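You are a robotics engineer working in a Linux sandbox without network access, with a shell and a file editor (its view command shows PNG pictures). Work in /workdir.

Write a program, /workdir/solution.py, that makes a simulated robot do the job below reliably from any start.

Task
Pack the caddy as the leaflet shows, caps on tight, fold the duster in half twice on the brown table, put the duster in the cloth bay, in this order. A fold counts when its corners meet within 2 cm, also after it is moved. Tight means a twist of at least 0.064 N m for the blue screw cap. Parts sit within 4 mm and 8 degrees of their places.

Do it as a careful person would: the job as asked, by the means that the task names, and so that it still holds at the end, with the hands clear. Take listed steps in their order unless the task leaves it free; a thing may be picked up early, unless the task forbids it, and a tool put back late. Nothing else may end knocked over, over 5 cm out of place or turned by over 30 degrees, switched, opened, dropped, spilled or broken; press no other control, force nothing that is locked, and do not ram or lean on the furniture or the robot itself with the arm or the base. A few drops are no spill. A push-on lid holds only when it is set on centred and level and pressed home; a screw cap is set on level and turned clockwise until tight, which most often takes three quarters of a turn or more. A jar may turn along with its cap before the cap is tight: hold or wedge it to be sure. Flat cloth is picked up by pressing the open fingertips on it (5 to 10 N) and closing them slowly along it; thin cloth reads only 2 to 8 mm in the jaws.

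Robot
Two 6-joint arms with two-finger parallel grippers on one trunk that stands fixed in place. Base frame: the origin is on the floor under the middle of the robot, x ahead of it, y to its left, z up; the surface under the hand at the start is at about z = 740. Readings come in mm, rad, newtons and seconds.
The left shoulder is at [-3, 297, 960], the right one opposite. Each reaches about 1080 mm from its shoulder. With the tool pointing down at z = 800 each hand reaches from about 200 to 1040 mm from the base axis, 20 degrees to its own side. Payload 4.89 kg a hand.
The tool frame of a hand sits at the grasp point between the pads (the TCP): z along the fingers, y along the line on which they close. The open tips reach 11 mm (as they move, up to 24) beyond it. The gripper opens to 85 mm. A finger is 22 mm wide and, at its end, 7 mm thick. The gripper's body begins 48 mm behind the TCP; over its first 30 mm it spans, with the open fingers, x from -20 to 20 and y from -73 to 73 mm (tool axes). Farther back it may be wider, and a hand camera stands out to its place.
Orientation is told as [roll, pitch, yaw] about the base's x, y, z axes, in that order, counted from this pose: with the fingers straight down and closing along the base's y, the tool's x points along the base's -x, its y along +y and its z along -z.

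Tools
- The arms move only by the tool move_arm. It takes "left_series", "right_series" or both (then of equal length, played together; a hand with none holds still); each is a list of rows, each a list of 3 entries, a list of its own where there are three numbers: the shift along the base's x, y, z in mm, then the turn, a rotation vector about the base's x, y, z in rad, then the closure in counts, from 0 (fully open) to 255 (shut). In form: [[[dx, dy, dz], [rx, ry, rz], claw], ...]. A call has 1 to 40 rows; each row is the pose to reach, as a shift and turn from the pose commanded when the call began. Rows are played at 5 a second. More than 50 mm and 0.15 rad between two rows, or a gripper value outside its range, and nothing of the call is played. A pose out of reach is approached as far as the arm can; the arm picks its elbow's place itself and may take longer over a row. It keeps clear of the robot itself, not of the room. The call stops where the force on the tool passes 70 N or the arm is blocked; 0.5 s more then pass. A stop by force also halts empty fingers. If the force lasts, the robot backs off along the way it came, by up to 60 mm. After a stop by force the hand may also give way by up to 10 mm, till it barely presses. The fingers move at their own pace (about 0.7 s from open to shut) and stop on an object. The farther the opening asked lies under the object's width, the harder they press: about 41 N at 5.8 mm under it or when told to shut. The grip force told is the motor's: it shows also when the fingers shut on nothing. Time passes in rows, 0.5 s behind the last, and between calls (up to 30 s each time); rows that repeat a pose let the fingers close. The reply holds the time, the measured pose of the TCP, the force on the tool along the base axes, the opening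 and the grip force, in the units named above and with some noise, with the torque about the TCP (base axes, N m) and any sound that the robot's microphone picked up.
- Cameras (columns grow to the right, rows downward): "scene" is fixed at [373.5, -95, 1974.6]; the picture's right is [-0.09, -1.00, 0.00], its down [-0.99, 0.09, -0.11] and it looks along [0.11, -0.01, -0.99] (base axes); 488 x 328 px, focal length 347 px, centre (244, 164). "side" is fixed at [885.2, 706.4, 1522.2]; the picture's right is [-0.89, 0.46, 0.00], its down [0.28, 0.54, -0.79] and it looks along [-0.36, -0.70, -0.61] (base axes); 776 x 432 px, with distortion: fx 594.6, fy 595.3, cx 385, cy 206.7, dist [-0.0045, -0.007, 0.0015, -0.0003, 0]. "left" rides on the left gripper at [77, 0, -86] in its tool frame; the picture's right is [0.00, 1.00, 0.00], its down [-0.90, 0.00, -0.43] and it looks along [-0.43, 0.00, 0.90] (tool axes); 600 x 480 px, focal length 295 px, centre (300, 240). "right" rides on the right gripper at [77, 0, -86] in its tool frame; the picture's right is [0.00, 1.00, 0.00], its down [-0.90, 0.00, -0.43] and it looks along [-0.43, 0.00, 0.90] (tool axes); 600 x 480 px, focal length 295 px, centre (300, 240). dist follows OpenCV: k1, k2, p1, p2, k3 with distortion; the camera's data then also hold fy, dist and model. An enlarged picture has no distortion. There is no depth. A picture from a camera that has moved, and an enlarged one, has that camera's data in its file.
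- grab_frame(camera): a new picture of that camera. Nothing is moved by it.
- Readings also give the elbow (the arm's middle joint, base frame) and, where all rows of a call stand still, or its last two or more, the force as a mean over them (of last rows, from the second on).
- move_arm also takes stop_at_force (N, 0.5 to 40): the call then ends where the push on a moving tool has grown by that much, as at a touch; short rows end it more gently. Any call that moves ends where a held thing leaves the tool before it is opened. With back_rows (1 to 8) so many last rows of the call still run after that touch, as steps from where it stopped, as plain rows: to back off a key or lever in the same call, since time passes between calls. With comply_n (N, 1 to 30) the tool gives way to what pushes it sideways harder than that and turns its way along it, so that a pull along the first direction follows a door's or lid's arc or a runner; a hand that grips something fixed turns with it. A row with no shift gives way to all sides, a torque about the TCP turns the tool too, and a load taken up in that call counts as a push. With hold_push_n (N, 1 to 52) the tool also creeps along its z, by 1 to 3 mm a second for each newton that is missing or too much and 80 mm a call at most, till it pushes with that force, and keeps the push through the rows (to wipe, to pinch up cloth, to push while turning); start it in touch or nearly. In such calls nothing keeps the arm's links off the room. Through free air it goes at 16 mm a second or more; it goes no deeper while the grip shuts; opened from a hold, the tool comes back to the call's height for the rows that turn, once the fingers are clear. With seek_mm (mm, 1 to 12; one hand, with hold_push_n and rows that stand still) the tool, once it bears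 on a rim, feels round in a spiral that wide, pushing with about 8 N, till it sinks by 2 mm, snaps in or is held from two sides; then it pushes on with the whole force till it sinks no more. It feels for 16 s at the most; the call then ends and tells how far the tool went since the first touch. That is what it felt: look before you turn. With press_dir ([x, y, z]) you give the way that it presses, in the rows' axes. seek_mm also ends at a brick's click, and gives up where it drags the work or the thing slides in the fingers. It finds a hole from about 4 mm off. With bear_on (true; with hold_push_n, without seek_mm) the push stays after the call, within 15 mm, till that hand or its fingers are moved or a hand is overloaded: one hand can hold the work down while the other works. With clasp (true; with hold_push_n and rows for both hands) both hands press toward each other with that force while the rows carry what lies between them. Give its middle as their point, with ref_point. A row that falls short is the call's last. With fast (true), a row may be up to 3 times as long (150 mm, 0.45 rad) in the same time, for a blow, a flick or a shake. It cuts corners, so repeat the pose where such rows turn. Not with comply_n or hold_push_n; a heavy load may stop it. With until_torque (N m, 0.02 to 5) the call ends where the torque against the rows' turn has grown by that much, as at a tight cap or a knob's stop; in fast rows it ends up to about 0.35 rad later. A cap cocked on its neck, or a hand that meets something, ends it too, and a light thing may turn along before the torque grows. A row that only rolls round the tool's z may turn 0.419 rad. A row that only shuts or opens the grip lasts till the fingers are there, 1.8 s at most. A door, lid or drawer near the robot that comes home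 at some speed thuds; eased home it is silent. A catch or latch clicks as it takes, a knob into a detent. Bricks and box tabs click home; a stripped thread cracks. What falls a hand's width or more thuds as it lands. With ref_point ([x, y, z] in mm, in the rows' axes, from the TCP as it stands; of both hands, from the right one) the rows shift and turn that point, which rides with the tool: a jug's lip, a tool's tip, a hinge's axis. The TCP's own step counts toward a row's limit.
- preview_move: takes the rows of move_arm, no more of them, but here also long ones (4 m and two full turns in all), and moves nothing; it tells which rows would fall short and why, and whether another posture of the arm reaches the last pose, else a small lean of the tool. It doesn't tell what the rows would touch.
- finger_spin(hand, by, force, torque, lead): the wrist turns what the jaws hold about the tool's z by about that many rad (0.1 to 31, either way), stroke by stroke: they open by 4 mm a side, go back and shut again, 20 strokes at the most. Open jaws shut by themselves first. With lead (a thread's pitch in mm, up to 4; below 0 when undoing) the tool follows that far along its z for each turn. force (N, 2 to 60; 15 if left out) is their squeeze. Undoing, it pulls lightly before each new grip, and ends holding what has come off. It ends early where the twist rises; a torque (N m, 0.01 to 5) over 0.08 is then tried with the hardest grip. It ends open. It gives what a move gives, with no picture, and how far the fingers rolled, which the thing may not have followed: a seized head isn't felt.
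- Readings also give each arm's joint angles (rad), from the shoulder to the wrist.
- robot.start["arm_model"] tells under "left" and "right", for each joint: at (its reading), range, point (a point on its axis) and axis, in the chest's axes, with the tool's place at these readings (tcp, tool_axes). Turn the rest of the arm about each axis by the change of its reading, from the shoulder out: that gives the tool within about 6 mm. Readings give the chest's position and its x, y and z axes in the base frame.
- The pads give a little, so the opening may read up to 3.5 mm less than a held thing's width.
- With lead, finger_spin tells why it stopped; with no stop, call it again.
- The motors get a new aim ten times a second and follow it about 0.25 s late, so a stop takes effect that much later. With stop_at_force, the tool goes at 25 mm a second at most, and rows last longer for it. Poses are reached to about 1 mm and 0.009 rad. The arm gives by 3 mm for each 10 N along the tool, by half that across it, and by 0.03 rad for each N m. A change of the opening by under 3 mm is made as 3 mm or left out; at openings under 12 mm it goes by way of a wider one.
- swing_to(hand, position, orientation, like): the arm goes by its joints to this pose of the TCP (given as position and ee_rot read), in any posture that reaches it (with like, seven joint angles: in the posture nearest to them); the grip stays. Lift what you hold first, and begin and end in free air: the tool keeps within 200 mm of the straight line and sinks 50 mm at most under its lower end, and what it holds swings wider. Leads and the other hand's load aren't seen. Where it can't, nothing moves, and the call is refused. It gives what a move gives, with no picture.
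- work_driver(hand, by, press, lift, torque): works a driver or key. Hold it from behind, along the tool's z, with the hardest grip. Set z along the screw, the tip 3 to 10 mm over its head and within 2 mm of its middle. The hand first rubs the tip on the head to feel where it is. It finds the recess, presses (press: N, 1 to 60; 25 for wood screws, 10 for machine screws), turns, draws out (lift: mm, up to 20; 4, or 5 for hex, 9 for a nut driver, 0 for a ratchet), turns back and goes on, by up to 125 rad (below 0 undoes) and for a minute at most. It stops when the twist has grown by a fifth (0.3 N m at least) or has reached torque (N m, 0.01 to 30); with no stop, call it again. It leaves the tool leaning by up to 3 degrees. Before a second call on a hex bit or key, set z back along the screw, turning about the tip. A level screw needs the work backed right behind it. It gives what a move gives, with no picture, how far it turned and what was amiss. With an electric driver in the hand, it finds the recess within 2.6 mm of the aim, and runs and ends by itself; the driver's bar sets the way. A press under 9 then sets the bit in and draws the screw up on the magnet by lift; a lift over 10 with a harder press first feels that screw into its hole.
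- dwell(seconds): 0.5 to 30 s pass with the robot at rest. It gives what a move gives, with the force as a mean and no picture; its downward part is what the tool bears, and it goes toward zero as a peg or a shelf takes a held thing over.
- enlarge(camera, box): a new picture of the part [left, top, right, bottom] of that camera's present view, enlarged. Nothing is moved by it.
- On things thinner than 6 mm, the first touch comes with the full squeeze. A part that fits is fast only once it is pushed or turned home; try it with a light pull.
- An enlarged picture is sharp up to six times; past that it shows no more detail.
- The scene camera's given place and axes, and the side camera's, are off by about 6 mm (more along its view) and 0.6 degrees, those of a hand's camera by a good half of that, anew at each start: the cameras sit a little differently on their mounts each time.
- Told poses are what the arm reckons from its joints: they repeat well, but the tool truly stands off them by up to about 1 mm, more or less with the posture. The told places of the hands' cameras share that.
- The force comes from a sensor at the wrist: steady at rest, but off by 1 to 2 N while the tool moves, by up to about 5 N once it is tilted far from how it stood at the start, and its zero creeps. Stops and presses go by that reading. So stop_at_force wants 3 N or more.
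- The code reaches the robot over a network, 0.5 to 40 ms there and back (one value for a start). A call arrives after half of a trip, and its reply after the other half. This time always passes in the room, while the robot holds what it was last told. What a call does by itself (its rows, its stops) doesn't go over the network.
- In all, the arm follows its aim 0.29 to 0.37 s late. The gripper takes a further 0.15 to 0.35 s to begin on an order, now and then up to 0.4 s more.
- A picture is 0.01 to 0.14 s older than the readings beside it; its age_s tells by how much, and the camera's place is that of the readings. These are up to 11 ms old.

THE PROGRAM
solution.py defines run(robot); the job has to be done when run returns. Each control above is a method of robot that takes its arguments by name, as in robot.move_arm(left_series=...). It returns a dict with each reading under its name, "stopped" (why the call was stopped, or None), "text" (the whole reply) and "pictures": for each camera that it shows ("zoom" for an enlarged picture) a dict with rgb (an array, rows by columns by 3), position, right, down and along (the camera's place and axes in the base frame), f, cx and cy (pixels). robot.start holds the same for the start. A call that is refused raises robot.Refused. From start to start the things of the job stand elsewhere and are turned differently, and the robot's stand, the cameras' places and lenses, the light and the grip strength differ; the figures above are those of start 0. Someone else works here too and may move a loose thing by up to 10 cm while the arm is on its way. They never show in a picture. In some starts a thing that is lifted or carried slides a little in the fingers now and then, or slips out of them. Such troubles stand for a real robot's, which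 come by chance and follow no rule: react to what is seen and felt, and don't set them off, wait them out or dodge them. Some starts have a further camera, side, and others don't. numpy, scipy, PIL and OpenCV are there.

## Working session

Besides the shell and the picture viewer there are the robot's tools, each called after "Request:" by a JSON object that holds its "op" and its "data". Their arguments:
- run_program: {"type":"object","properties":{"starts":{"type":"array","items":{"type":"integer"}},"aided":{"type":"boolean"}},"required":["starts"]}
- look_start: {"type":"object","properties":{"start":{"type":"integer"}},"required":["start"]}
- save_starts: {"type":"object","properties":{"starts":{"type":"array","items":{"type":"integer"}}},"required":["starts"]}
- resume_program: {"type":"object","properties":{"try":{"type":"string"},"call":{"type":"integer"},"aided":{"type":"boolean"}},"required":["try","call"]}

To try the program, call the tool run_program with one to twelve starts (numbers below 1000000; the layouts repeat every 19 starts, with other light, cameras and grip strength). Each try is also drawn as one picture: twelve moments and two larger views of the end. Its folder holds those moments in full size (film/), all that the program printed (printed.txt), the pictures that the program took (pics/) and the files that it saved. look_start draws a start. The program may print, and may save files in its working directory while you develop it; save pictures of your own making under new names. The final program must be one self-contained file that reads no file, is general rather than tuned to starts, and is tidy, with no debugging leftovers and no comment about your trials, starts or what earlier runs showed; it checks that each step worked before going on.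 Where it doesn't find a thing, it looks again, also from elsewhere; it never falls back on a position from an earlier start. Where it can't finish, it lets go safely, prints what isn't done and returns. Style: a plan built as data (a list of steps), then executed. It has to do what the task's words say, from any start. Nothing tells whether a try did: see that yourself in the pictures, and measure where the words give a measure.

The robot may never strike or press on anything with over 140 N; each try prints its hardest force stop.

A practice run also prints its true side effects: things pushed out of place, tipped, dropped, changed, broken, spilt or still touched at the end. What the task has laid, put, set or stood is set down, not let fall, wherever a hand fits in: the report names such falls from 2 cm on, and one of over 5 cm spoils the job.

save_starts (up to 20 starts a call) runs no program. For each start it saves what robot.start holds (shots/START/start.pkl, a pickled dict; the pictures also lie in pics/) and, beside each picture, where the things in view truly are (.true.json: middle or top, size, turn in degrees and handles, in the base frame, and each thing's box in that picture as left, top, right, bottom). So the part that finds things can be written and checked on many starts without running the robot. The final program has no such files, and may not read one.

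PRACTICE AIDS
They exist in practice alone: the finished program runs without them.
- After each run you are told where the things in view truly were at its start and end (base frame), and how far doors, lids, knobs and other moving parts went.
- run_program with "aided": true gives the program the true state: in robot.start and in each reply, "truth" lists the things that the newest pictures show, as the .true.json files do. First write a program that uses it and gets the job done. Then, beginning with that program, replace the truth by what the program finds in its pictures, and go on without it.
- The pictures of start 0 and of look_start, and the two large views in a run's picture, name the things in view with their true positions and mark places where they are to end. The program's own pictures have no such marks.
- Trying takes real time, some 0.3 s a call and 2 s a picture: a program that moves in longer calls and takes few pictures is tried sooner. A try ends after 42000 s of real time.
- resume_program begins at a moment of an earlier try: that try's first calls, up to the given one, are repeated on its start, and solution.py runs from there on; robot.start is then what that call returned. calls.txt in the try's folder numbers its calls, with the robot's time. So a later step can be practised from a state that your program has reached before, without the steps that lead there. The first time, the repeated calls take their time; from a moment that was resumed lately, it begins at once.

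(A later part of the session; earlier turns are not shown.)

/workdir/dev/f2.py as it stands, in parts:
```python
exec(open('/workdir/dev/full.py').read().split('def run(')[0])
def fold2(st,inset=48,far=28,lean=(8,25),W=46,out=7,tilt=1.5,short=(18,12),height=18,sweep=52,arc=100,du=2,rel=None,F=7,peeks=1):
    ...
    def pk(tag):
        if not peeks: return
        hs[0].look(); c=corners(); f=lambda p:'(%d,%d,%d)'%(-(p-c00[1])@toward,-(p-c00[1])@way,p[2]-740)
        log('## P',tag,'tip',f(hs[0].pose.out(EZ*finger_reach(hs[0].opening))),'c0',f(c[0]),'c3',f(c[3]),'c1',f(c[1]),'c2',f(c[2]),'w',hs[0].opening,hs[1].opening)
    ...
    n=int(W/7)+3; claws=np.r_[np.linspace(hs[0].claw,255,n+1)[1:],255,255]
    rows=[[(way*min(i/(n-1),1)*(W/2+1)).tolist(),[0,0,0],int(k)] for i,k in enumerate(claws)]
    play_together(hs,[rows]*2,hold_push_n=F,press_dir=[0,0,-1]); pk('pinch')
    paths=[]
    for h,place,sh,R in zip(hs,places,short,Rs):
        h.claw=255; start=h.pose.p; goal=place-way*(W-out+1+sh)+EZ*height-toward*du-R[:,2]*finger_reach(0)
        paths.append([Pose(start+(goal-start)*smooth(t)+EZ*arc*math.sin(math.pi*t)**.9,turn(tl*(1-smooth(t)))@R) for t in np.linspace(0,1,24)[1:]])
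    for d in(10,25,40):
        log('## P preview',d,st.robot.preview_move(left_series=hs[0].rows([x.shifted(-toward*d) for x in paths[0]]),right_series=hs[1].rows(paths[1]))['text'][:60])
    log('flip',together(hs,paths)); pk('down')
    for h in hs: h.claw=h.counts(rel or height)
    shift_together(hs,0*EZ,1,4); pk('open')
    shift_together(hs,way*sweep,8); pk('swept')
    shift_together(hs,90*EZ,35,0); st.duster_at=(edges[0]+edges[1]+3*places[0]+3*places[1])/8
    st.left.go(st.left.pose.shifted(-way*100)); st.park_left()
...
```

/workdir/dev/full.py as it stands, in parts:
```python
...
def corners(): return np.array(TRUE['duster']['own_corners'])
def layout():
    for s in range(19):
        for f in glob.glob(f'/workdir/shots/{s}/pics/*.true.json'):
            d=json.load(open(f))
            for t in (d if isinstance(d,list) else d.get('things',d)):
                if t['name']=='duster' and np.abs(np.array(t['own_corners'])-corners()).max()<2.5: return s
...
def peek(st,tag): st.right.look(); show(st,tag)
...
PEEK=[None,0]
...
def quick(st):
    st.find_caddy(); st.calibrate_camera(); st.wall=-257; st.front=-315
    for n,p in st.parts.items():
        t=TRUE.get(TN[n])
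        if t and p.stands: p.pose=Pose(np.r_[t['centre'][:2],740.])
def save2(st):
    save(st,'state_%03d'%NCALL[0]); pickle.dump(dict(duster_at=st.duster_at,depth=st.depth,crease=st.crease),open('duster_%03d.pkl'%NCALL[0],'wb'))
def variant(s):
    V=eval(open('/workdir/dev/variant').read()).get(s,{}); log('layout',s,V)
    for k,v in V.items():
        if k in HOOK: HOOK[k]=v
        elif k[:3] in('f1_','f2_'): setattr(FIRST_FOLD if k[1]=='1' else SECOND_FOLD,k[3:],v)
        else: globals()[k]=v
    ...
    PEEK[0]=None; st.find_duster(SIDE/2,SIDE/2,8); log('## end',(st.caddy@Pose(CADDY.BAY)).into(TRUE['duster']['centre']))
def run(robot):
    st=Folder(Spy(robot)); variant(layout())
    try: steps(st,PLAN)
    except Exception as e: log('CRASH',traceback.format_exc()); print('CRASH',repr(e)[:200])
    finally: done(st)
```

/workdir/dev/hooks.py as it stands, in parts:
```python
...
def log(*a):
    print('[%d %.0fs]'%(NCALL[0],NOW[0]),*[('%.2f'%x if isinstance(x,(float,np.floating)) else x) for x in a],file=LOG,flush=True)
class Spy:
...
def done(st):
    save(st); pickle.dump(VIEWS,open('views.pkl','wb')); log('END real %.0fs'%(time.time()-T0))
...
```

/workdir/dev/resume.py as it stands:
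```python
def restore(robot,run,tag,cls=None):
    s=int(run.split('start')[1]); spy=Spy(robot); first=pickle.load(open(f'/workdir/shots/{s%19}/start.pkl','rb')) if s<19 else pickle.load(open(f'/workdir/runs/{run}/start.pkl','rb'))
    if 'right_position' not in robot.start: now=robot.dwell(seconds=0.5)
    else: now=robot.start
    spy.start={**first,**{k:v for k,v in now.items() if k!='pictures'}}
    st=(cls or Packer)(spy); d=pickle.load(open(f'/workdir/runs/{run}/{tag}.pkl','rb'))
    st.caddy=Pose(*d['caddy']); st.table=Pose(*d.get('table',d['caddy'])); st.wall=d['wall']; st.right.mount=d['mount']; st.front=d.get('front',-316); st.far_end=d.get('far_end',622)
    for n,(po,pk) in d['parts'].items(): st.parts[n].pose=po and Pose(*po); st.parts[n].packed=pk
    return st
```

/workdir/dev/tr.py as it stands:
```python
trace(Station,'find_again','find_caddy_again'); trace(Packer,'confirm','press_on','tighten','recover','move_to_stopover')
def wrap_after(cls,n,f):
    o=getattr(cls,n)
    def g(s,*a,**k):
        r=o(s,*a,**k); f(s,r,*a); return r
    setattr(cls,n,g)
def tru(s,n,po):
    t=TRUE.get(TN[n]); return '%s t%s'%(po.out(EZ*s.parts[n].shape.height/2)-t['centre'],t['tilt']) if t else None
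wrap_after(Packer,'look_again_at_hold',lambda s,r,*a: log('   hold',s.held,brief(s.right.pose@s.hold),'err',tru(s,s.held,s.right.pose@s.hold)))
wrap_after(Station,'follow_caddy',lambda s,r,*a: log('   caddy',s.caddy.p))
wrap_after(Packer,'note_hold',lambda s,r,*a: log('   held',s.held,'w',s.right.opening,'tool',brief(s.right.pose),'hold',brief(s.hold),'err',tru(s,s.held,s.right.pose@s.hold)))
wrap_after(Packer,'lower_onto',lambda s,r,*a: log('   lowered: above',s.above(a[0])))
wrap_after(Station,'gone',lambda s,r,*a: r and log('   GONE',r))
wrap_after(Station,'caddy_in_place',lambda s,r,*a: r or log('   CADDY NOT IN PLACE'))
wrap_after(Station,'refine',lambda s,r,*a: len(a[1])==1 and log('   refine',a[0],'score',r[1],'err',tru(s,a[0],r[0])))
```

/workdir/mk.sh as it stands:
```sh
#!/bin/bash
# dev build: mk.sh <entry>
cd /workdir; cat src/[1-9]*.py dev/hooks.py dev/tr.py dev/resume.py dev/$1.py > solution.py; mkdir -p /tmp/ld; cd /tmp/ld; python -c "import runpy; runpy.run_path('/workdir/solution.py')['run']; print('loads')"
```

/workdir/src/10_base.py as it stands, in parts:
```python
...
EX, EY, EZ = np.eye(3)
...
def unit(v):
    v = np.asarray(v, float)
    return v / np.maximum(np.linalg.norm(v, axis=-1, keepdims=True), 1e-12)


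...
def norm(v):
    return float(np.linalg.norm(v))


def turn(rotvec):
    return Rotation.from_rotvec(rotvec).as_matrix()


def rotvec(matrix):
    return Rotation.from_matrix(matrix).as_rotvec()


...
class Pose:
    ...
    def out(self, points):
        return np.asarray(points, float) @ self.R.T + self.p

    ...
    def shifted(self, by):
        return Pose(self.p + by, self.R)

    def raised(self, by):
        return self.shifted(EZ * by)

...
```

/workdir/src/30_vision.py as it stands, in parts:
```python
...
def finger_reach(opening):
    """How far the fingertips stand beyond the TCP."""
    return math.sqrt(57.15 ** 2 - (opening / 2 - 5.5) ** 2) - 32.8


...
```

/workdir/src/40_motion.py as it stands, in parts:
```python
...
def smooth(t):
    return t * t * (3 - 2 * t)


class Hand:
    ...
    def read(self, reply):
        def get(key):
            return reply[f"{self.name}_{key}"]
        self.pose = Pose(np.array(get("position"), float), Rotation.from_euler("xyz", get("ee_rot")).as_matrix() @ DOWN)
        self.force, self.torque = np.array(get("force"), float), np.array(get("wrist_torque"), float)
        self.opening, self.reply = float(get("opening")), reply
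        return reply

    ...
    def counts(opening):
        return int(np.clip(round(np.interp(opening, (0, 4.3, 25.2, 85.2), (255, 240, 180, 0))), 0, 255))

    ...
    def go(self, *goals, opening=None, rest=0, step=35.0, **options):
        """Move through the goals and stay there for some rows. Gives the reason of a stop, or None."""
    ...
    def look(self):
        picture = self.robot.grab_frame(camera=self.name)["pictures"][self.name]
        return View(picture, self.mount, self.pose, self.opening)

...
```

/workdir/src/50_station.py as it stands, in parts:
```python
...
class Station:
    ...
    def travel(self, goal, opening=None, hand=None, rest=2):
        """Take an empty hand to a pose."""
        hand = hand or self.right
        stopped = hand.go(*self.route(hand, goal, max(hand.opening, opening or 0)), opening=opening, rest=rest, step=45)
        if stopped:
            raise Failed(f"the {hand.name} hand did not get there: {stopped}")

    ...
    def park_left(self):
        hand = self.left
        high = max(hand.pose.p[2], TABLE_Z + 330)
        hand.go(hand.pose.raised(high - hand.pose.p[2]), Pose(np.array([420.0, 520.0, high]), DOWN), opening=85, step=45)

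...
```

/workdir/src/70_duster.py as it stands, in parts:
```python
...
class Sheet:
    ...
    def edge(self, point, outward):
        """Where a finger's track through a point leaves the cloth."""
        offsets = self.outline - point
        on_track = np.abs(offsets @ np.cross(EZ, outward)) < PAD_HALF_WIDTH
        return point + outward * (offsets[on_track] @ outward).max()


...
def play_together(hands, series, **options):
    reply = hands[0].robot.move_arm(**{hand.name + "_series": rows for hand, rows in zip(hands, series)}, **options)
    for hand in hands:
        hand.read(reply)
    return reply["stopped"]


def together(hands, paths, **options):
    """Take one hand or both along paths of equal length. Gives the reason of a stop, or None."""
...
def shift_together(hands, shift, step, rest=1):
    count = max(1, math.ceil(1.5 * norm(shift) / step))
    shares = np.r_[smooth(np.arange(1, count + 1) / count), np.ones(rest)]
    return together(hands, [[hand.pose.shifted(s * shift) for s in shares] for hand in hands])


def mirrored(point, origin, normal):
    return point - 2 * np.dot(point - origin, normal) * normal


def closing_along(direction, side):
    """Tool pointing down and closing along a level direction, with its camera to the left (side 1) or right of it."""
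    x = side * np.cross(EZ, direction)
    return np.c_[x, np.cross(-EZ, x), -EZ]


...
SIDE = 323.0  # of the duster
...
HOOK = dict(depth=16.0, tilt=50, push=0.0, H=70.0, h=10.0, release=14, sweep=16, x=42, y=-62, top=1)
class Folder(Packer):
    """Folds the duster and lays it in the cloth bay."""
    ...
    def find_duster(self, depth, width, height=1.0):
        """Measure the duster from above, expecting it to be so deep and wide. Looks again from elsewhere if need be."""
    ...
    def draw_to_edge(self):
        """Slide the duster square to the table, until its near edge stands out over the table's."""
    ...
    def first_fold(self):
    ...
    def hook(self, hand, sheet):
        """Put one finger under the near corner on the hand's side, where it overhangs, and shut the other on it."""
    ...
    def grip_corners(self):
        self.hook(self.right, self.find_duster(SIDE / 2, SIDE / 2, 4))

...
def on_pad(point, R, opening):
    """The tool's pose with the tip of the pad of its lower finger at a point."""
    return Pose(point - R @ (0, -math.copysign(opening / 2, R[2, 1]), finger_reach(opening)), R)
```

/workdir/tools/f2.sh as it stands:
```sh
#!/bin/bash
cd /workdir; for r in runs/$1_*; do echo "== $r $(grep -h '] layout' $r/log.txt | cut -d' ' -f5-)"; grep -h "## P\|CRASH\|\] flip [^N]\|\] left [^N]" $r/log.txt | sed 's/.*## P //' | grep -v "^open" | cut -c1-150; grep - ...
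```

View /workdir/view/b.png

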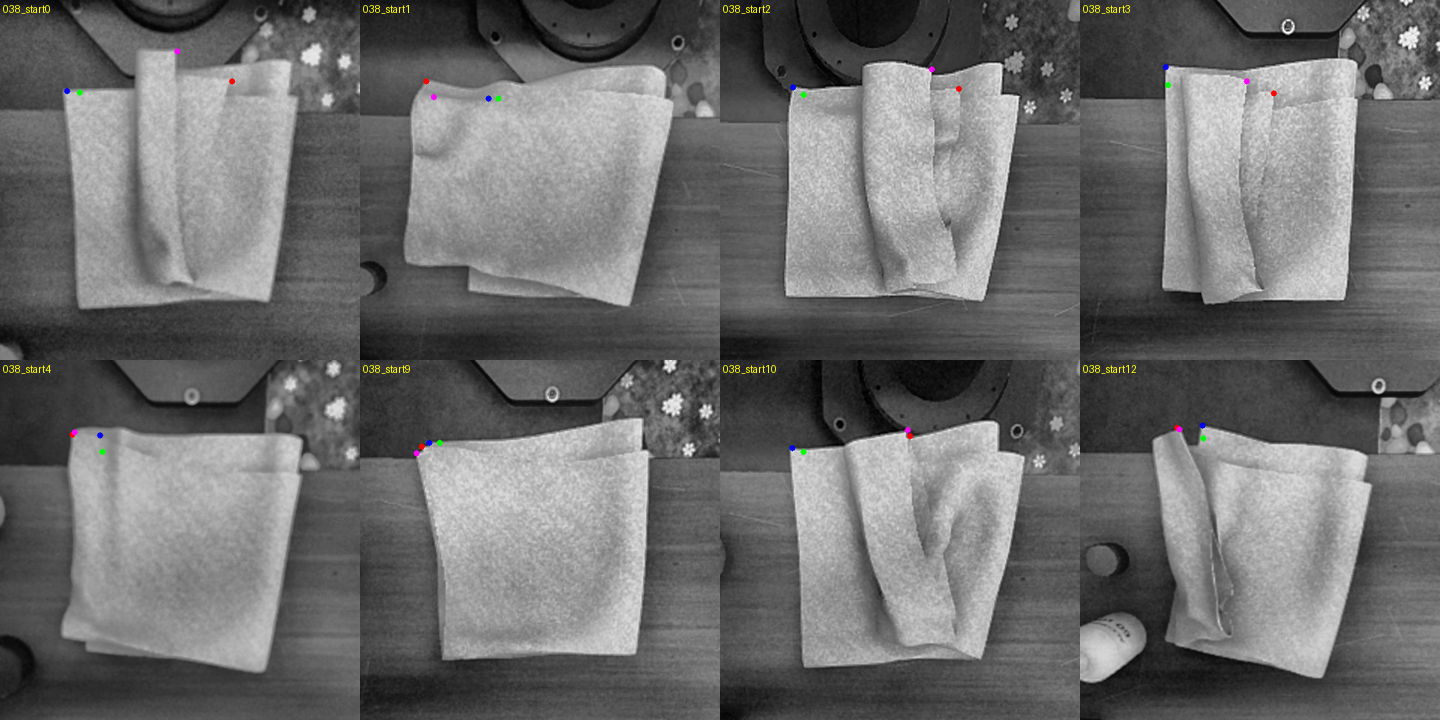

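```bash
cd /workdir && cat > dev/f3.py <<'E'
exec(open('/workdir/dev/full.py').read().split('def run(')[0])
def fold2(st,far=28,lean=(5,14),W=46,out=7,tilt=1.5,short=(8,12),height=(14,18),sweep=52,arc=(110,100),du=0,rel=(40,18),F=7,peeks=1,end=0,rise=20,push=4,pre=0):
    hs=[st.left,st.right]; L,Rh=hs; first=st.find_duster(SIDE/2,SIDE,4); point,toward=st.crease; way=np.cross(EZ,toward); c00=corners()
    def pk(tag):
        if not peeks: return
        L.look(); c=corners(); f=lambda p:'(%d,%d,%d)'%(-(p-c00[1])@toward,-(p-c00[1])@way,p[2]-740)
        log('## P',tag,'tip',f(L.pose.out(EZ*finger_reach(L.opening))),'c0',f(c[0]),'c3',f(c[3]),'c1',f(c[1]),'c2',f(c[2]),'w',L.opening,Rh.opening)
    HOOK['push']=push; st.hook(L,first); HOOK['push']=0; pk('hook')
    sheet=st.find_duster(SIDE/2,SIDE,4)
    pt=point+toward*far; edge,place=sheet.edge(pt,-way),sheet.edge(pt,way)
    Rf=turn(-way*math.radians(lean[1]))@closing_along(way,1); tl=np.cross(way,EZ)*math.radians(tilt)
    pose=Pose(edge+way*(W/2-out)-Rf[:,2]*finger_reach(W)+EZ*(7+abs(Rf[2,0])*11),turn(tl)@Rf)
    st.travel(pose.raised(70),W,Rh,rest=0)
    tip=L.pose.out(EZ*finger_reach(0)); tip[2]=st.table_z; p=tip-toward*28
    m=(first.edge(p,-way)+first.edge(p,way))/2+sheet.edge(p,way)-first.edge(p,way); a=unit(first.near_right-first.near_left)
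    target=mirrored(tip,m+toward*28,a); log('## P shift',sheet.edge(p,way)-first.edge(p,way),'width',norm(first.edge(p,-way)-first.edge(p,way)),'a',a)
    shift_together([Rh],-70*EZ,25,2)
    for _ in range(3):
        together([Rh],[[Rh.pose]*6],hold_push_n=F,press_dir=[0,0,-1])
        if Rh.force[2]>F-2: break
    n=int(W/7)+3; claws=np.r_[np.linspace(Rh.claw,255,n+1)[1:],255,255]
    rows=[[(way*min(i/(n-1),1)*(W/2+1)).tolist(),[0,0,0],int(k)] for i,k in enumerate(claws)]
    play_together([Rh],[rows],hold_push_n=F,press_dir=[0,0,-1]); Rh.claw=255
    Re=turn(way*math.radians(lean[0]))@turn(-toward*math.radians(end))@closing_along(way,-1)
    goals=[(target-way*short[0]+EZ*height[0]-toward*du,Re),(place-way*(W-out+1+short[1])+EZ*height[1],Rf)]; paths=[]
    for h,(g,R),ar in zip(hs,goals,arc):
        s0=h.pose.out(EZ*finger_reach(0)); rv=rotvec(R@h.pose.R.T)
        paths.append([on_pad(s0+(g-s0)*smooth(t)+EZ*ar*math.sin(math.pi*t)**.9,turn(rv*smooth(t))@h.pose.R,0) for t in np.linspace(0,1,24)[1:]])
    for d in(0,25):
        log('## P preview',d,st.robot.preview_move(left_series=L.rows([x.shifted(-toward*d) for x in paths[0]]),right_series=Rh.rows(paths[1]))['text'][:200].replace('\n',' ')[-110:])
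    log('flip',together(hs,paths)); pk('down')
    for h,r in zip(hs,rel): h.claw=h.counts(r)
    shift_together(hs,0*EZ,1,4); pk('opened')
    if pre: L.go(L.pose.raised(pre),step=10)
    ts=np.r_[smooth(np.linspace(0,1,11)[1:]),1]
    together(hs,[[h.pose.shifted(t*(way*sweep+EZ*r)) for t in ts] for h,r in zip(hs,(rise,0))]); pk('swept')
    shift_together(hs,90*EZ,35,0); st.duster_at=(sheet.middle+ (place+target)/2)/2
    L.go(L.pose.shifted(-way*100)); st.park_left()
def run(robot):
    st=Folder(Spy(robot)); V=eval(open('/workdir/dev/variant').read()).get(layout(),{}); log('layout',0,V)
    try:
        quick(st); st.draw_to_edge(); st.first_fold(); save2(st); fold2(st,**V); st.grip_corners(); PEEK[0]=None
        st.right.go(st.right.pose.shifted(np.array([30,-40,60.]))); peek(st,'lifted')
    except Exception as e: log('CRASH',traceback.format_exc()); print('CRASH',repr(e)[:200])
    finally: done(st)
E
cat > dev/variant <<'E'
{0:dict(),1:dict(height=(22,18),short=(12,12)),2:dict(lean=(0,15)),3:dict(pre=20,rise=10),
 4:dict(rel=(56,18),rise=10),10:dict(lean=(0,15),height=(20,18),rise=10,short=(12,12)),9:dict(height=(30,18),short=(16,12),rise=0),12:dict(rel=(28,18),rise=35)}
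E
sed -i 's/tail -n +4/tail -n +5/' tools/f2.sh; ./mk.sh f3
```

```text
loads
```

Request:
{"op": "run_program", "data": {"starts": [0,1,2,3,4,9,10,12], "aided": true}}

```text
start 0: the program ran to its end; ended at 225 s after 78 calls; force stops 0; side effects: kit cloth is still touched; picture: runs/039_start0/film.png
truly, at the start (base frame, mm): dropper bottle middle [524.0, -175.0, 785.0], turned 159.0 degrees; red spray can middle [521.0, -246.0, 793.0], turned -53.0 degrees; dust blower middle [550.0, -386.0, 796.0], turned -77.0 degrees; polish jar middle [549.0, -483.0, 764.0], turned -93.0 degrees; swab tube middle [526.0, -563.0, 778.0], turned -131.0 degrees; soft dusting brush middle [442.0, -434.0, 759.0], turned -2.0 degrees; stiff flux brush middle [478.0, -435.0, 759.0], turned -2.0 degrees; blue screw cap middle [465.0, -153.0, 750.0], turned -114.0 degrees; red snap cap middle [433.0, -266.0, 755.0], turned -157.0 degrees; green push cap middle [587.0, -145.0, 748.0], turned 104.0 degrees; duster middle [630.0, 72.0, 741.0], its own corners [[440.0, 213.0, 742.0], [489.0, -107.0, 741.0], [809.0, -63.0, 741.0], [760.0, 256.0, 741.0]], 100% lying open; brown table top [744.0, -170.0, 740.0], turned -90.0 degrees; cloth bay top [709.0, -283.0, 746.0], turned -90.0 degrees; brush rest middle [461.0, -420.0, 749.0], turned -92.0 degrees; teal caddy middle [709.0, -360.0, 766.0], turned -90.0 degrees; label middle [652.0, 375.0, 815.0], turned -90.0 degrees
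truly, at the end (base frame, mm): dropper bottle middle [524.0, -175.0, 785.0], turned 159.0 degrees; red spray can middle [521.0, -246.0, 793.0], turned -53.0 degrees; dust blower middle [550.0, -386.0, 796.0], turned -77.0 degrees; polish jar middle [549.0, -483.0, 764.0], turned -93.0 degrees; swab tube middle [526.0, -563.0, 778.0], turned -131.0 degrees; soft dusting brush middle [442.0, -434.0, 759.0], turned -2.0 degrees; stiff flux brush middle [478.0, -435.0, 759.0], turned -2.0 degrees; blue screw cap middle [465.0, -153.0, 750.0], turned -114.0 degrees; red snap cap middle [433.0, -266.0, 755.0], turned -157.0 degrees; green push cap middle [587.0, -145.0, 748.0], turned 104.0 degrees; duster middle [450.0, -51.0, 758.0], its own corners [[407.0, -120.0, 820.0], [404.0, -108.0, 807.0], [411.0, -119.0, 815.0], [405.0, -110.0, 809.0]], 24% lying open; brown table top [744.0, -170.0, 740.0], turned -90.0 degrees; cloth bay top [709.0, -283.0, 746.0], turned -90.0 degrees; brush rest middle [461.0, -420.0, 749.0], turned -92.0 degrees; mailer right front ear middle [467.0, 589.0, 741.0], turned to -0.0 degrees (shut 90.0, open 0.0); wire reel middle [504.0, 395.0, 750.0], turned -90.0 degrees
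truly, parts that move: mailer right front ear turns from 90 (shut) to 0 (open) degrees: -0 at the start, -0 to -0 on the way, -0 at the end; mailer right inner wall turns from 90 (shut) to 0 (open) degrees: 0 at the start, 0 to 0 on the way, 0 at the end

start 1: the program ran to its end; ended at 232 s after 79 calls; force stops 0; side effects: kit cloth is still touched; picture: runs/039_start1/film.png
truly, at the start (base frame, mm): dropper bottle middle [515.0, -220.0, 785.0], turned 104.0 degrees; red spray can middle [499.0, -285.0, 793.0], turned -97.0 degrees; dust blower middle [504.0, -374.0, 796.0], turned -99.0 degrees; polish jar middle [503.0, -467.0, 764.0], turned -89.0 degrees; swab tube middle [515.0, -548.0, 778.0], turned -178.0 degrees; soft dusting brush middle [380.0, -454.0, 759.0], turned 5.0 degrees; stiff flux brush middle [416.0, -451.0, 759.0], turned 5.0 degrees; blue screw cap middle [461.0, -177.0, 750.0], turned -1.0 degrees; red snap cap middle [403.0, -265.0, 755.0], turned -92.0 degrees; green push cap middle [402.0, -334.0, 748.0], turned 150.0 degrees; duster middle [589.0, 70.0, 741.0], its own corners [[439.0, 253.0, 742.0], [410.0, -69.0, 741.0], [731.0, -105.0, 741.0], [760.0, 216.0, 741.0]], 100% lying open; brown table top [694.0, -170.0, 740.0], turned -90.0 degrees; cloth bay top [659.0, -283.0, 746.0], turned -90.0 degrees; brush rest middle [397.0, -438.0, 749.0], turned -85.0 degrees; teal caddy middle [659.0, -360.0, 766.0], turned -90.0 degrees; label middle [602.0, 375.0, 815.0], turned -90.0 degrees
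truly, at the end (base frame, mm): dropper bottle middle [515.0, -220.0, 785.0], turned 104.0 degrees; red spray can middle [499.0, -285.0, 793.0], turned -97.0 degrees; dust blower middle [504.0, -374.0, 796.0], turned -99.0 degrees; polish jar middle [503.0, -467.0, 764.0], turned -89.0 degrees; swab tube middle [515.0, -548.0, 778.0], turned -178.0 degrees; soft dusting brush middle [380.0, -454.0, 759.0], turned 5.0 degrees; stiff flux brush middle [416.0, -451.0, 759.0], turned 5.0 degrees; blue screw cap middle [461.0, -177.0, 750.0], turned -1.0 degrees; red snap cap middle [403.0, -265.0, 755.0], turned -92.0 degrees; green push cap middle [402.0, -334.0, 748.0], turned 150.0 degrees; duster middle [384.0, -49.0, 756.0], its own corners [[315.0, -105.0, 810.0], [333.0, -126.0, 734.0], [357.0, -96.0, 802.0], [349.0, -91.0, 788.0]], 23% lying open; brown table top [694.0, -170.0, 740.0], turned -90.0 degrees; cloth bay top [659.0, -283.0, 746.0], turned -90.0 degrees; brush rest middle [397.0, -438.0, 749.0], turned -85.0 degrees; mailer right front ear middle [417.0, 589.0, 741.0], turned to -0.0 degrees (shut 90.0, open 0.0); mailer right inner wall middle [506.0, 511.0, 741.0], turned to 0.0 degrees (shut 90.0, open 0.0)
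truly, parts that move: mailer right inner wall turns from 90 (shut) to 0 (open) degrees: 0 at the start, 0 to 0 on the way, 0 at the end; mailer right wall top turns from 90 (shut) to 0 (open) degrees: 0 at the start, 0 to 0 on the way, 0 at the end; mailer right outer wall turns from 90 (shut) to 0 (open) degrees: -0 at the start, -0 to -0 on the way, -0 at the end; mailer right front ear turns from 90 (shut) to 0 (open) degrees: -0 at the start, -0 to -0 on the way, -0 at the end

start 2: the program ran to its end; ended at 232 s after 81 calls; force stops 0; side effects: kit cloth is still touched; picture: runs/039_start2/film.png
truly, at the start (base frame, mm): dropper bottle middle [447.0, -169.0, 785.0], turned -148.0 degrees; red spray can middle [425.0, -260.0, 793.0], turned -79.0 degrees; dust blower middle [445.0, -377.0, 796.0], turned -66.0 degrees; polish jar middle [442.0, -506.0, 764.0], turned -73.0 degrees; swab tube middle [500.0, -574.0, 778.0], turned 102.0 degrees; soft dusting brush middle [337.0, -445.0, 759.0], turned 5.0 degrees; stiff flux brush middle [373.0, -442.0, 759.0], turned 5.0 degrees; blue screw cap middle [382.0, -158.0, 750.0], turned 176.0 degrees; red snap cap middle [341.0, -270.0, 755.0], turned -101.0 degrees; green push cap middle [371.0, -337.0, 748.0], turned -84.0 degrees; duster middle [538.0, 67.0, 741.0], its own corners [[350.0, 212.0, 742.0], [394.0, -109.0, 741.0], [715.0, -72.0, 741.0], [671.0, 249.0, 741.0]], 100% lying open; brown table top [644.0, -170.0, 740.0], turned -90.0 degrees; cloth bay top [609.0, -283.0, 746.0], turned -90.0 degrees; brush rest middle [355.0, -428.0, 749.0], turned -85.0 degrees; teal caddy middle [609.0, -360.0, 766.0], turned -90.0 degrees; cleaning kit leaflet middle [859.0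, -245.0, 873.0], turned -87.0 degrees
truly, at the end (base frame, mm): dropper bottle middle [447.0, -169.0, 785.0], turned -148.0 degrees; red spray can middle [425.0, -260.0, 793.0], turned -79.0 degrees; dust blower middle [445.0, -377.0, 796.0], turned -66.0 degrees; polish jar middle [442.0, -506.0, 764.0], turned -73.0 degrees; swab tube middle [500.0, -574.0, 778.0], turned 102.0 degrees; soft dusting brush middle [337.0, -445.0, 759.0], turned 5.0 degrees; stiff flux brush middle [373.0, -442.0, 759.0], turned 5.0 degrees; blue screw cap middle [382.0, -158.0, 750.0], turned 176.0 degrees; red snap cap middle [341.0, -270.0, 755.0], turned -101.0 degrees; green push cap middle [371.0, -337.0, 748.0], turned -84.0 degrees; duster middle [341.0, -49.0, 754.0], its own corners [[304.0, -103.0, 815.0], [306.0, -97.0, 803.0], [309.0, -107.0, 813.0], [296.0, -105.0, 823.0]], 24% lying open; brown table top [644.0, -170.0, 740.0], turned -90.0 degrees; cloth bay top [609.0, -283.0, 746.0], turned -90.0 degrees; label middle [552.0, 375.0, 815.0], turned -90.0 degrees; brush rest middle [355.0, -428.0, 749.0], turned -85.0 degrees; mailer right inner wall middle [456.0, 511.0, 741.0], turned to 0.0 degrees (shut 90.0, open 0.0)
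truly, parts that move: mailer right inner wall turns from 90 (shut) to 0 (open) degrees: 0 at the start, 0 to 0 on the way, 0 at the end; mailer right wall top turns from 90 (shut) to 0 (open) degrees: 0 at the start, 0 to 0 on the way, 0 at the end

start 3: the program ran to its end; ended at 239 s after 79 calls; force stops 0; side effects: kit cloth is still touched; picture: runs/039_start3/film.png
truly, at the start (base frame, mm): dropper bottle middle [615.0, -258.0, 785.0], turned -92.0 degrees; red spray can middle [586.0, -331.0, 793.0], turned -90.0 degrees; dust blower middle [604.0, -444.0, 796.0], turned -102.0 degrees; polish jar middle [602.0, -536.0, 764.0], turned -87.0 degrees; swab tube middle [499.0, -617.0, 778.0], turned -28.0 degrees; soft dusting brush middle [486.0, -509.0, 759.0], turned 0.0 degrees; stiff flux brush middle [522.0, -509.0, 759.0], turned 0.0 degrees; blue screw cap middle [699.0, -194.0, 750.0], turned -167.0 degrees; red snap cap middle [510.0, -319.0, 755.0], turned 51.0 degrees; green push cap middle [527.0, -398.0, 748.0], turned 42.0 degrees; duster middle [707.0, -5.0, 741.0], its own corners [[530.0, 153.0, 742.0], [550.0, -170.0, 741.0], [873.0, -156.0, 741.0], [853.0, 166.0, 741.0]], 100% lying open; brown table top [794.0, -220.0, 740.0], turned -90.0 degrees; cloth bay top [759.0, -333.0, 746.0], turned -90.0 degrees; brush rest middle [505.0, -494.0, 749.0], turned -90.0 degrees; label middle [702.0, 325.0, 815.0], turned -90.0 degrees; wire reel middle [554.0, 345.0, 750.0], turned -90.0 degrees
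truly, at the end (base frame, mm): dropper bottle middle [615.0, -258.0, 785.0], turned -92.0 degrees; red spray can middle [586.0, -331.0, 793.0], turned -90.0 degrees; dust blower middle [604.0, -444.0, 796.0], turned -102.0 degrees; polish jar middle [602.0, -536.0, 764.0], turned -87.0 degrees; swab tube middle [499.0, -617.0, 778.0], turned -28.0 degrees; soft dusting brush middle [486.0, -509.0, 759.0], turned 0.0 degrees; stiff flux brush middle [522.0, -509.0, 759.0], turned 0.0 degrees; blue screw cap middle [699.0, -194.0, 750.0], turned -167.0 degrees; red snap cap middle [510.0, -319.0, 755.0], turned 51.0 degrees; green push cap middle [527.0, -398.0, 748.0], turned 42.0 degrees; duster middle [507.0, -105.0, 756.0], its own corners [[460.0, -173.0, 816.0], [468.0, -163.0, 804.0], [459.0, -167.0, 810.0], [461.0, -178.0, 818.0]], 24% lying open; brown table top [794.0, -220.0, 740.0], turned -90.0 degrees; cloth bay top [759.0, -333.0, 746.0], turned -90.0 degrees; brush rest middle [505.0, -494.0, 749.0], turned -90.0 degrees; mailer right front ear middle [517.0, 539.0, 741.0], turned to -0.0 degrees (shut 90.0, open 0.0); mailer front wall middle [516.0, 660.0, 741.0], turned to 0.0 degrees (shut 90.0, open 0.0)
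truly, parts that move: mailer right front ear turns from 90 (shut) to 0 (open) degrees: -0 at the start, -0 to -0 on the way, -0 at the end; mailer front wall turns from 90 (shut) to 0 (open) degrees: 0 at the start, 0 to 0 on the way, 0 at the end; mailer right outer wall turns from 90 (shut) to 0 (open) degrees: -0 at the start, -0 to -0 on the way, -0 at the end; mailer right inner wall turns from 90 (shut) to 0 (open) degrees: 0 at the start, 0 to 0 on the way, 0 at the end

start 4: the program ran to its end; ended at 233 s after 79 calls; force stops 0; side effects: kit cloth is still touched; picture: runs/039_start4/film.png
truly, at the start (base frame, mm): dropper bottle middle [474.0, -166.0, 785.0], turned 12.0 degrees; red spray can middle [602.0, -267.0, 793.0], turned -123.0 degrees; dust blower middle [589.0, -367.0, 796.0], turned -97.0 degrees; polish jar middle [593.0, -482.0, 764.0], turned -112.0 degrees; swab tube middle [577.0, -556.0, 778.0], turned -37.0 degrees; soft dusting brush middle [494.0, -460.0, 759.0], turned 0.0 degrees; stiff flux brush middle [530.0, -460.0, 759.0], turned 0.0 degrees; blue screw cap middle [538.0, -230.0, 750.0], turned 104.0 degrees; red snap cap middle [593.0, -157.0, 755.0], turned -96.0 degrees; green push cap middle [526.0, -328.0, 748.0], turned -92.0 degrees; duster middle [669.0, 82.0, 741.0], its own corners [[504.0, 251.0, 742.0], [503.0, -72.0, 741.0], [826.0, -80.0, 741.0], [827.0, 243.0, 741.0]], 100% lying open; brown table top [794.0, -170.0, 740.0], turned -90.0 degrees; cloth bay top [759.0, -283.0, 746.0], turned -90.0 degrees; brush rest middle [513.0, -445.0, 749.0], turned -90.0 degrees; teal caddy middle [759.0, -360.0, 766.0], turned -90.0 degrees
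truly, at the end (base frame, mm): dropper bottle middle [476.0, -164.0, 785.0], turned 9.0 degrees; red spray can middle [602.0, -267.0, 793.0], turned -123.0 degrees; dust blower middle [589.0, -367.0, 796.0], turned -97.0 degrees; polish jar middle [593.0, -482.0, 764.0], turned -112.0 degrees; swab tube middle [577.0, -556.0, 778.0], turned -37.0 degrees; soft dusting brush middle [494.0, -460.0, 759.0], turned 0.0 degrees; stiff flux brush middle [530.0, -460.0, 759.0], turned 0.0 degrees; blue screw cap middle [538.0, -230.0, 750.0], turned 104.0 degrees; red snap cap middle [593.0, -157.0, 755.0], turned -96.0 degrees; green push cap middle [526.0, -328.0, 748.0], turned -92.0 degrees; duster middle [510.0, -49.0, 758.0], its own corners [[454.0, -107.0, 820.0], [468.0, -105.0, 812.0], [458.0, -108.0, 817.0], [455.0, -108.0, 819.0]], 24% lying open; brown table top [794.0, -170.0, 740.0], turned -90.0 degrees; cloth bay top [759.0, -283.0, 746.0], turned -90.0 degrees; mailer right front ear middle [517.0, 589.0, 741.0], turned to -0.0 degrees (shut 90.0, open 0.0); brush rest middle [513.0, -445.0, 749.0], turned -90.0 degrees; wire reel middle [554.0, 395.0, 750.0], turned -90.0 degrees
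truly, parts that move: mailer right inner wall turns from 90 (shut) to 0 (open) degrees: 0 at the start, 0 to 0 on the way, 0 at the end; mailer right wall top turns from 90 (shut) to 0 (open) degrees: 0 at the start, 0 to 0 on the way, 0 at the end; mailer right front ear turns from 90 (shut) to 0 (open) degrees: -0 at the start, -0 to -0 on the way, -0 at the end

start 9: the program ran to its end; ended at 227 s after 77 calls; force stops 0; side effects: kit cloth is still touched; picture: runs/039_start9/film.png
truly, at the start (base frame, mm): dropper bottle middle [526.0, -212.0, 785.0], turned 101.0 degrees; red spray can middle [600.0, -306.0, 793.0], turned -70.0 degrees; dust blower middle [604.0, -468.0, 796.0], turned -93.0 degrees; polish jar middle [600.0, -553.0, 764.0], turned -98.0 degrees; swab tube middle [502.0, -616.0, 778.0], turned 142.0 degrees; soft dusting brush middle [486.0, -494.0, 759.0], turned 4.0 degrees; stiff flux brush middle [522.0, -492.0, 759.0], turned 4.0 degrees; blue screw cap middle [605.0, -238.0, 750.0], turned 103.0 degrees; red snap cap middle [521.0, -309.0, 755.0], turned -9.0 degrees; green push cap middle [643.0, -632.0, 748.0], turned -140.0 degrees; duster middle [713.0, 30.0, 741.0], its own corners [[529.0, 179.0, 742.0], [564.0, -142.0, 741.0], [886.0, -113.0, 741.0], [851.0, 208.0, 741.0]], 100% lying open; brown table top [794.0, -220.0, 740.0], turned -90.0 degrees; cloth bay top [759.0, -333.0, 746.0], turned -90.0 degrees; brush rest middle [504.0, -478.0, 749.0], turned -86.0 degrees; teal caddy middle [759.0, -410.0, 766.0], turned -90.0 degrees
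truly, at the end (base frame, mm): dropper bottle middle [526.0, -212.0, 785.0], turned 101.0 degrees; red spray can middle [600.0, -306.0, 793.0], turned -70.0 degrees; dust blower middle [604.0, -468.0, 796.0], turned -93.0 degrees; polish jar middle [600.0, -553.0, 764.0], turned -98.0 degrees; swab tube middle [502.0, -616.0, 778.0], turned 142.0 degrees; soft dusting brush middle [486.0, -494.0, 759.0], turned 4.0 degrees; stiff flux brush middle [522.0, -492.0, 759.0], turned 4.0 degrees; blue screw cap middle [605.0, -238.0, 750.0], turned 103.0 degrees; red snap cap middle [521.0, -309.0, 755.0], turned -9.0 degrees; green push cap middle [643.0, -632.0, 748.0], turned -140.0 degrees; duster middle [509.0, -112.0, 753.0], its own corners [[461.0, -189.0, 819.0], [445.0, -186.0, 741.0], [462.0, -172.0, 804.0], [452.0, -181.0, 815.0]], 26% lying open; brown table top [794.0, -220.0, 740.0], turned -90.0 degrees; cloth bay top [759.0, -333.0, 746.0], turned -90.0 degrees; brush rest middle [504.0, -478.0, 749.0], turned -86.0 degrees; mailer right front ear middle [517.0, 539.0, 741.0], turned to -0.0 degrees (shut 90.0, open 0.0); mailer front wall middle [516.0, 660.0, 741.0], turned to 0.0 degrees (shut 90.0, open 0.0)
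truly, parts that move: mailer right front ear turns from 90 (shut) to 0 (open) degrees: -0 at the start, -0 to -0 on the way, -0 at the end; mailer front wall turns from 90 (shut) to 0 (open) degrees: 0 at the start, 0 to 0 on the way, 0 at the end; mailer right outer wall turns from 90 (shut) to 0 (open) degrees: -0 at the start, -0 to -0 on the way, -0 at the end; mailer right inner wall turns from 90 (shut) to 0 (open) degrees: 0 at the start, 0 to 0 on the way, 0 at the end

start 10: the program ran to its end; ended at 224 s after 79 calls; force stops 0; side effects: kit cloth is still touched; picture: runs/039_start10/film.png
truly, at the start (base frame, mm): dropper bottle middle [426.0, -310.0, 785.0], turned -79.0 degrees; red spray can middle [434.0, -378.0, 793.0], turned -79.0 degrees; dust blower middle [431.0, -478.0, 796.0], turned -79.0 degrees; polish jar middle [352.0, -247.0, 764.0], turned 94.0 degrees; swab tube middle [491.0, -689.0, 778.0], turned -55.0 degrees; soft dusting brush middle [352.0, -608.0, 759.0], turned -13.0 degrees; stiff flux brush middle [387.0, -616.0, 759.0], turned -13.0 degrees; blue screw cap middle [494.0, -236.0, 750.0], turned 42.0 degrees; red snap cap middle [349.0, -320.0, 755.0], turned -10.0 degrees; green push cap middle [335.0, -394.0, 748.0], turned -100.0 degrees; duster middle [554.0, -30.0, 741.0], its own corners [[378.0, 128.0, 742.0], [397.0, -195.0, 741.0], [720.0, -182.0, 741.0], [701.0, 141.0, 741.0]], 100% lying open; brown table top [644.0, -270.0, 740.0], turned -90.0 degrees; cloth bay top [609.0, -383.0, 746.0], turned -90.0 degrees; brush rest middle [373.0, -597.0, 749.0], turned -103.0 degrees; teal caddy middle [609.0, -460.0, 766.0], turned -90.0 degrees; label middle [552.0, 275.0, 815.0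], turned -90.0 degrees
truly, at the end (base frame, mm): dropper bottle middle [426.0, -310.0, 785.0], turned -79.0 degrees; red spray can middle [434.0, -378.0, 793.0], turned -79.0 degrees; dust blower middle [431.0, -478.0, 796.0], turned -79.0 degrees; polish jar middle [352.0, -247.0, 764.0], turned 94.0 degrees; swab tube middle [491.0, -689.0, 778.0], turned -55.0 degrees; soft dusting brush middle [352.0, -608.0, 759.0], turned -13.0 degrees; stiff flux brush middle [387.0, -616.0, 759.0], turned -13.0 degrees; blue screw cap middle [494.0, -236.0, 750.0], turned 42.0 degrees; red snap cap middle [349.0, -320.0, 755.0], turned -10.0 degrees; green push cap middle [335.0, -394.0, 748.0], turned -100.0 degrees; duster middle [349.0, -146.0, 752.0], its own corners [[314.0, -228.0, 824.0], [284.0, -208.0, 739.0], [286.0, -216.0, 741.0], [311.0, -218.0, 807.0]], 27% lying open; brown table top [644.0, -270.0, 740.0], turned -90.0 degrees; cloth bay top [609.0, -383.0, 746.0], turned -90.0 degrees; mailer right outer wall middle [456.0, 480.0, 741.0], turned to -0.0 degrees (shut 90.0, open 0.0); mailer right front ear middle [367.0, 489.0, 741.0], turned to -0.0 degrees (shut 90.0, open 0.0); mailer right wall top middle [456.0, 445.0, 741.0], turned to 0.0 degrees (shut 90.0, open 0.0)
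truly, parts that move: mailer right outer wall turns from 90 (shut) to 0 (open) degrees: -0 at the start, -0 to -0 on the way, -0 at the end; mailer right front ear turns from 90 (shut) to 0 (open) degrees: -0 at the start, -0 to -0 on the way, -0 at the end; mailer right wall top turns from 90 (shut) to 0 (open) degrees: 0 at the start, 0 to 0 on the way, 0 at the end; mailer right inner wall turns from 90 (shut) to 0 (open) degrees: 0 at the start, 0 to 0 on the way, 0 at the end

start 12: the program ran to its end; ended at 232 s after 79 calls; force stops 0; side effects: kit cloth is still touched; picture: runs/039_start12/film.png
truly, at the start (base frame, mm): dropper bottle middle [580.0, -298.0, 785.0], turned -116.0 degrees; red spray can middle [547.0, -405.0, 793.0], turned -128.0 degrees; dust blower middle [590.0, -515.0, 796.0], turned -100.0 degrees; polish jar middle [600.0, -629.0, 764.0], turned 131.0 degrees; swab tube middle [560.0, -739.0, 778.0], turned 141.0 degrees; soft dusting brush middle [481.0, -615.0, 759.0], turned 6.0 degrees; stiff flux brush middle [517.0, -611.0, 759.0], turned 6.0 degrees; blue screw cap middle [519.0, -305.0, 750.0], turned -83.0 degrees; red snap cap middle [492.0, -727.0, 755.0], turned -5.0 degrees; green push cap middle [498.0, -472.0, 748.0], turned -100.0 degrees; duster middle [683.0, -79.0, 741.0], its own corners [[513.0, 85.0, 742.0], [521.0, -238.0, 741.0], [844.0, -237.0, 741.0], [837.0, 86.0, 741.0]], 100% lying open; brown table top [794.0, -320.0, 740.0], turned -90.0 degrees; cloth bay top [759.0, -433.0, 746.0], turned -90.0 degrees; label middle [702.0, 225.0, 815.0], turned -90.0 degrees; wire reel middle [554.0, 245.0, 750.0], turned -90.0 degrees; label feeder middle [745.0, 225.0, 777.0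], turned -90.0 degrees
truly, at the end (base frame, mm): dropper bottle middle [579.0, -303.0, 785.0], turned -116.0 degrees; red spray can middle [547.0, -405.0, 793.0], turned -128.0 degrees; dust blower middle [590.0, -515.0, 796.0], turned -100.0 degrees; polish jar middle [600.0, -629.0, 764.0], turned 131.0 degrees; swab tube middle [560.0, -739.0, 778.0], turned 141.0 degrees; soft dusting brush middle [481.0, -615.0, 759.0], turned 6.0 degrees; stiff flux brush middle [517.0, -611.0, 759.0], turned 6.0 degrees; blue screw cap middle [519.0, -305.0, 750.0], turned -83.0 degrees; red snap cap middle [492.0, -727.0, 755.0], turned -5.0 degrees; green push cap middle [498.0, -472.0, 748.0], turned -100.0 degrees; duster middle [501.0, -207.0, 757.0], its own corners [[449.0, -271.0, 821.0], [460.0, -262.0, 808.0], [456.0, -267.0, 813.0], [456.0, -272.0, 817.0]], 24% lying open; brown table top [794.0, -320.0, 740.0], turned -90.0 degrees; cloth bay top [759.0, -433.0, 746.0], turned -90.0 degrees; brush rest middle [498.0, -598.0, 749.0], turned -84.0 degrees; mailer front wall middle [516.0, 560.0, 741.0], turned to 0.0 degrees (shut 90.0, open 0.0); mailer right front ear middle [517.0, 439.0, 741.0], turned to -0.0 degrees (shut 90.0, open 0.0)
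truly, parts that move: mailer right front ear turns from 90 (shut) to 0 (open) degrees: -0 at the start, -0 to -0 on the way, -0 at the end; mailer right inner wall turns from 90 (shut) to 0 (open) degrees: 0 at the start, 0 to 0 on the way, 0 at the end; mailer right outer wall turns from 90 (shut) to 0 (open) degrees: -0 at the start, -0 to -0 on the way, -0 at the end; mailer right wall top turns from 90 (shut) to 0 (open) degrees: 0 at the start, 0 to 0 on the way, 0 at the end; mailer front wall turns from 90 (shut) to 0 (open) degrees: 0 at the start, 0 to 0 on the way, 0 at the end
```

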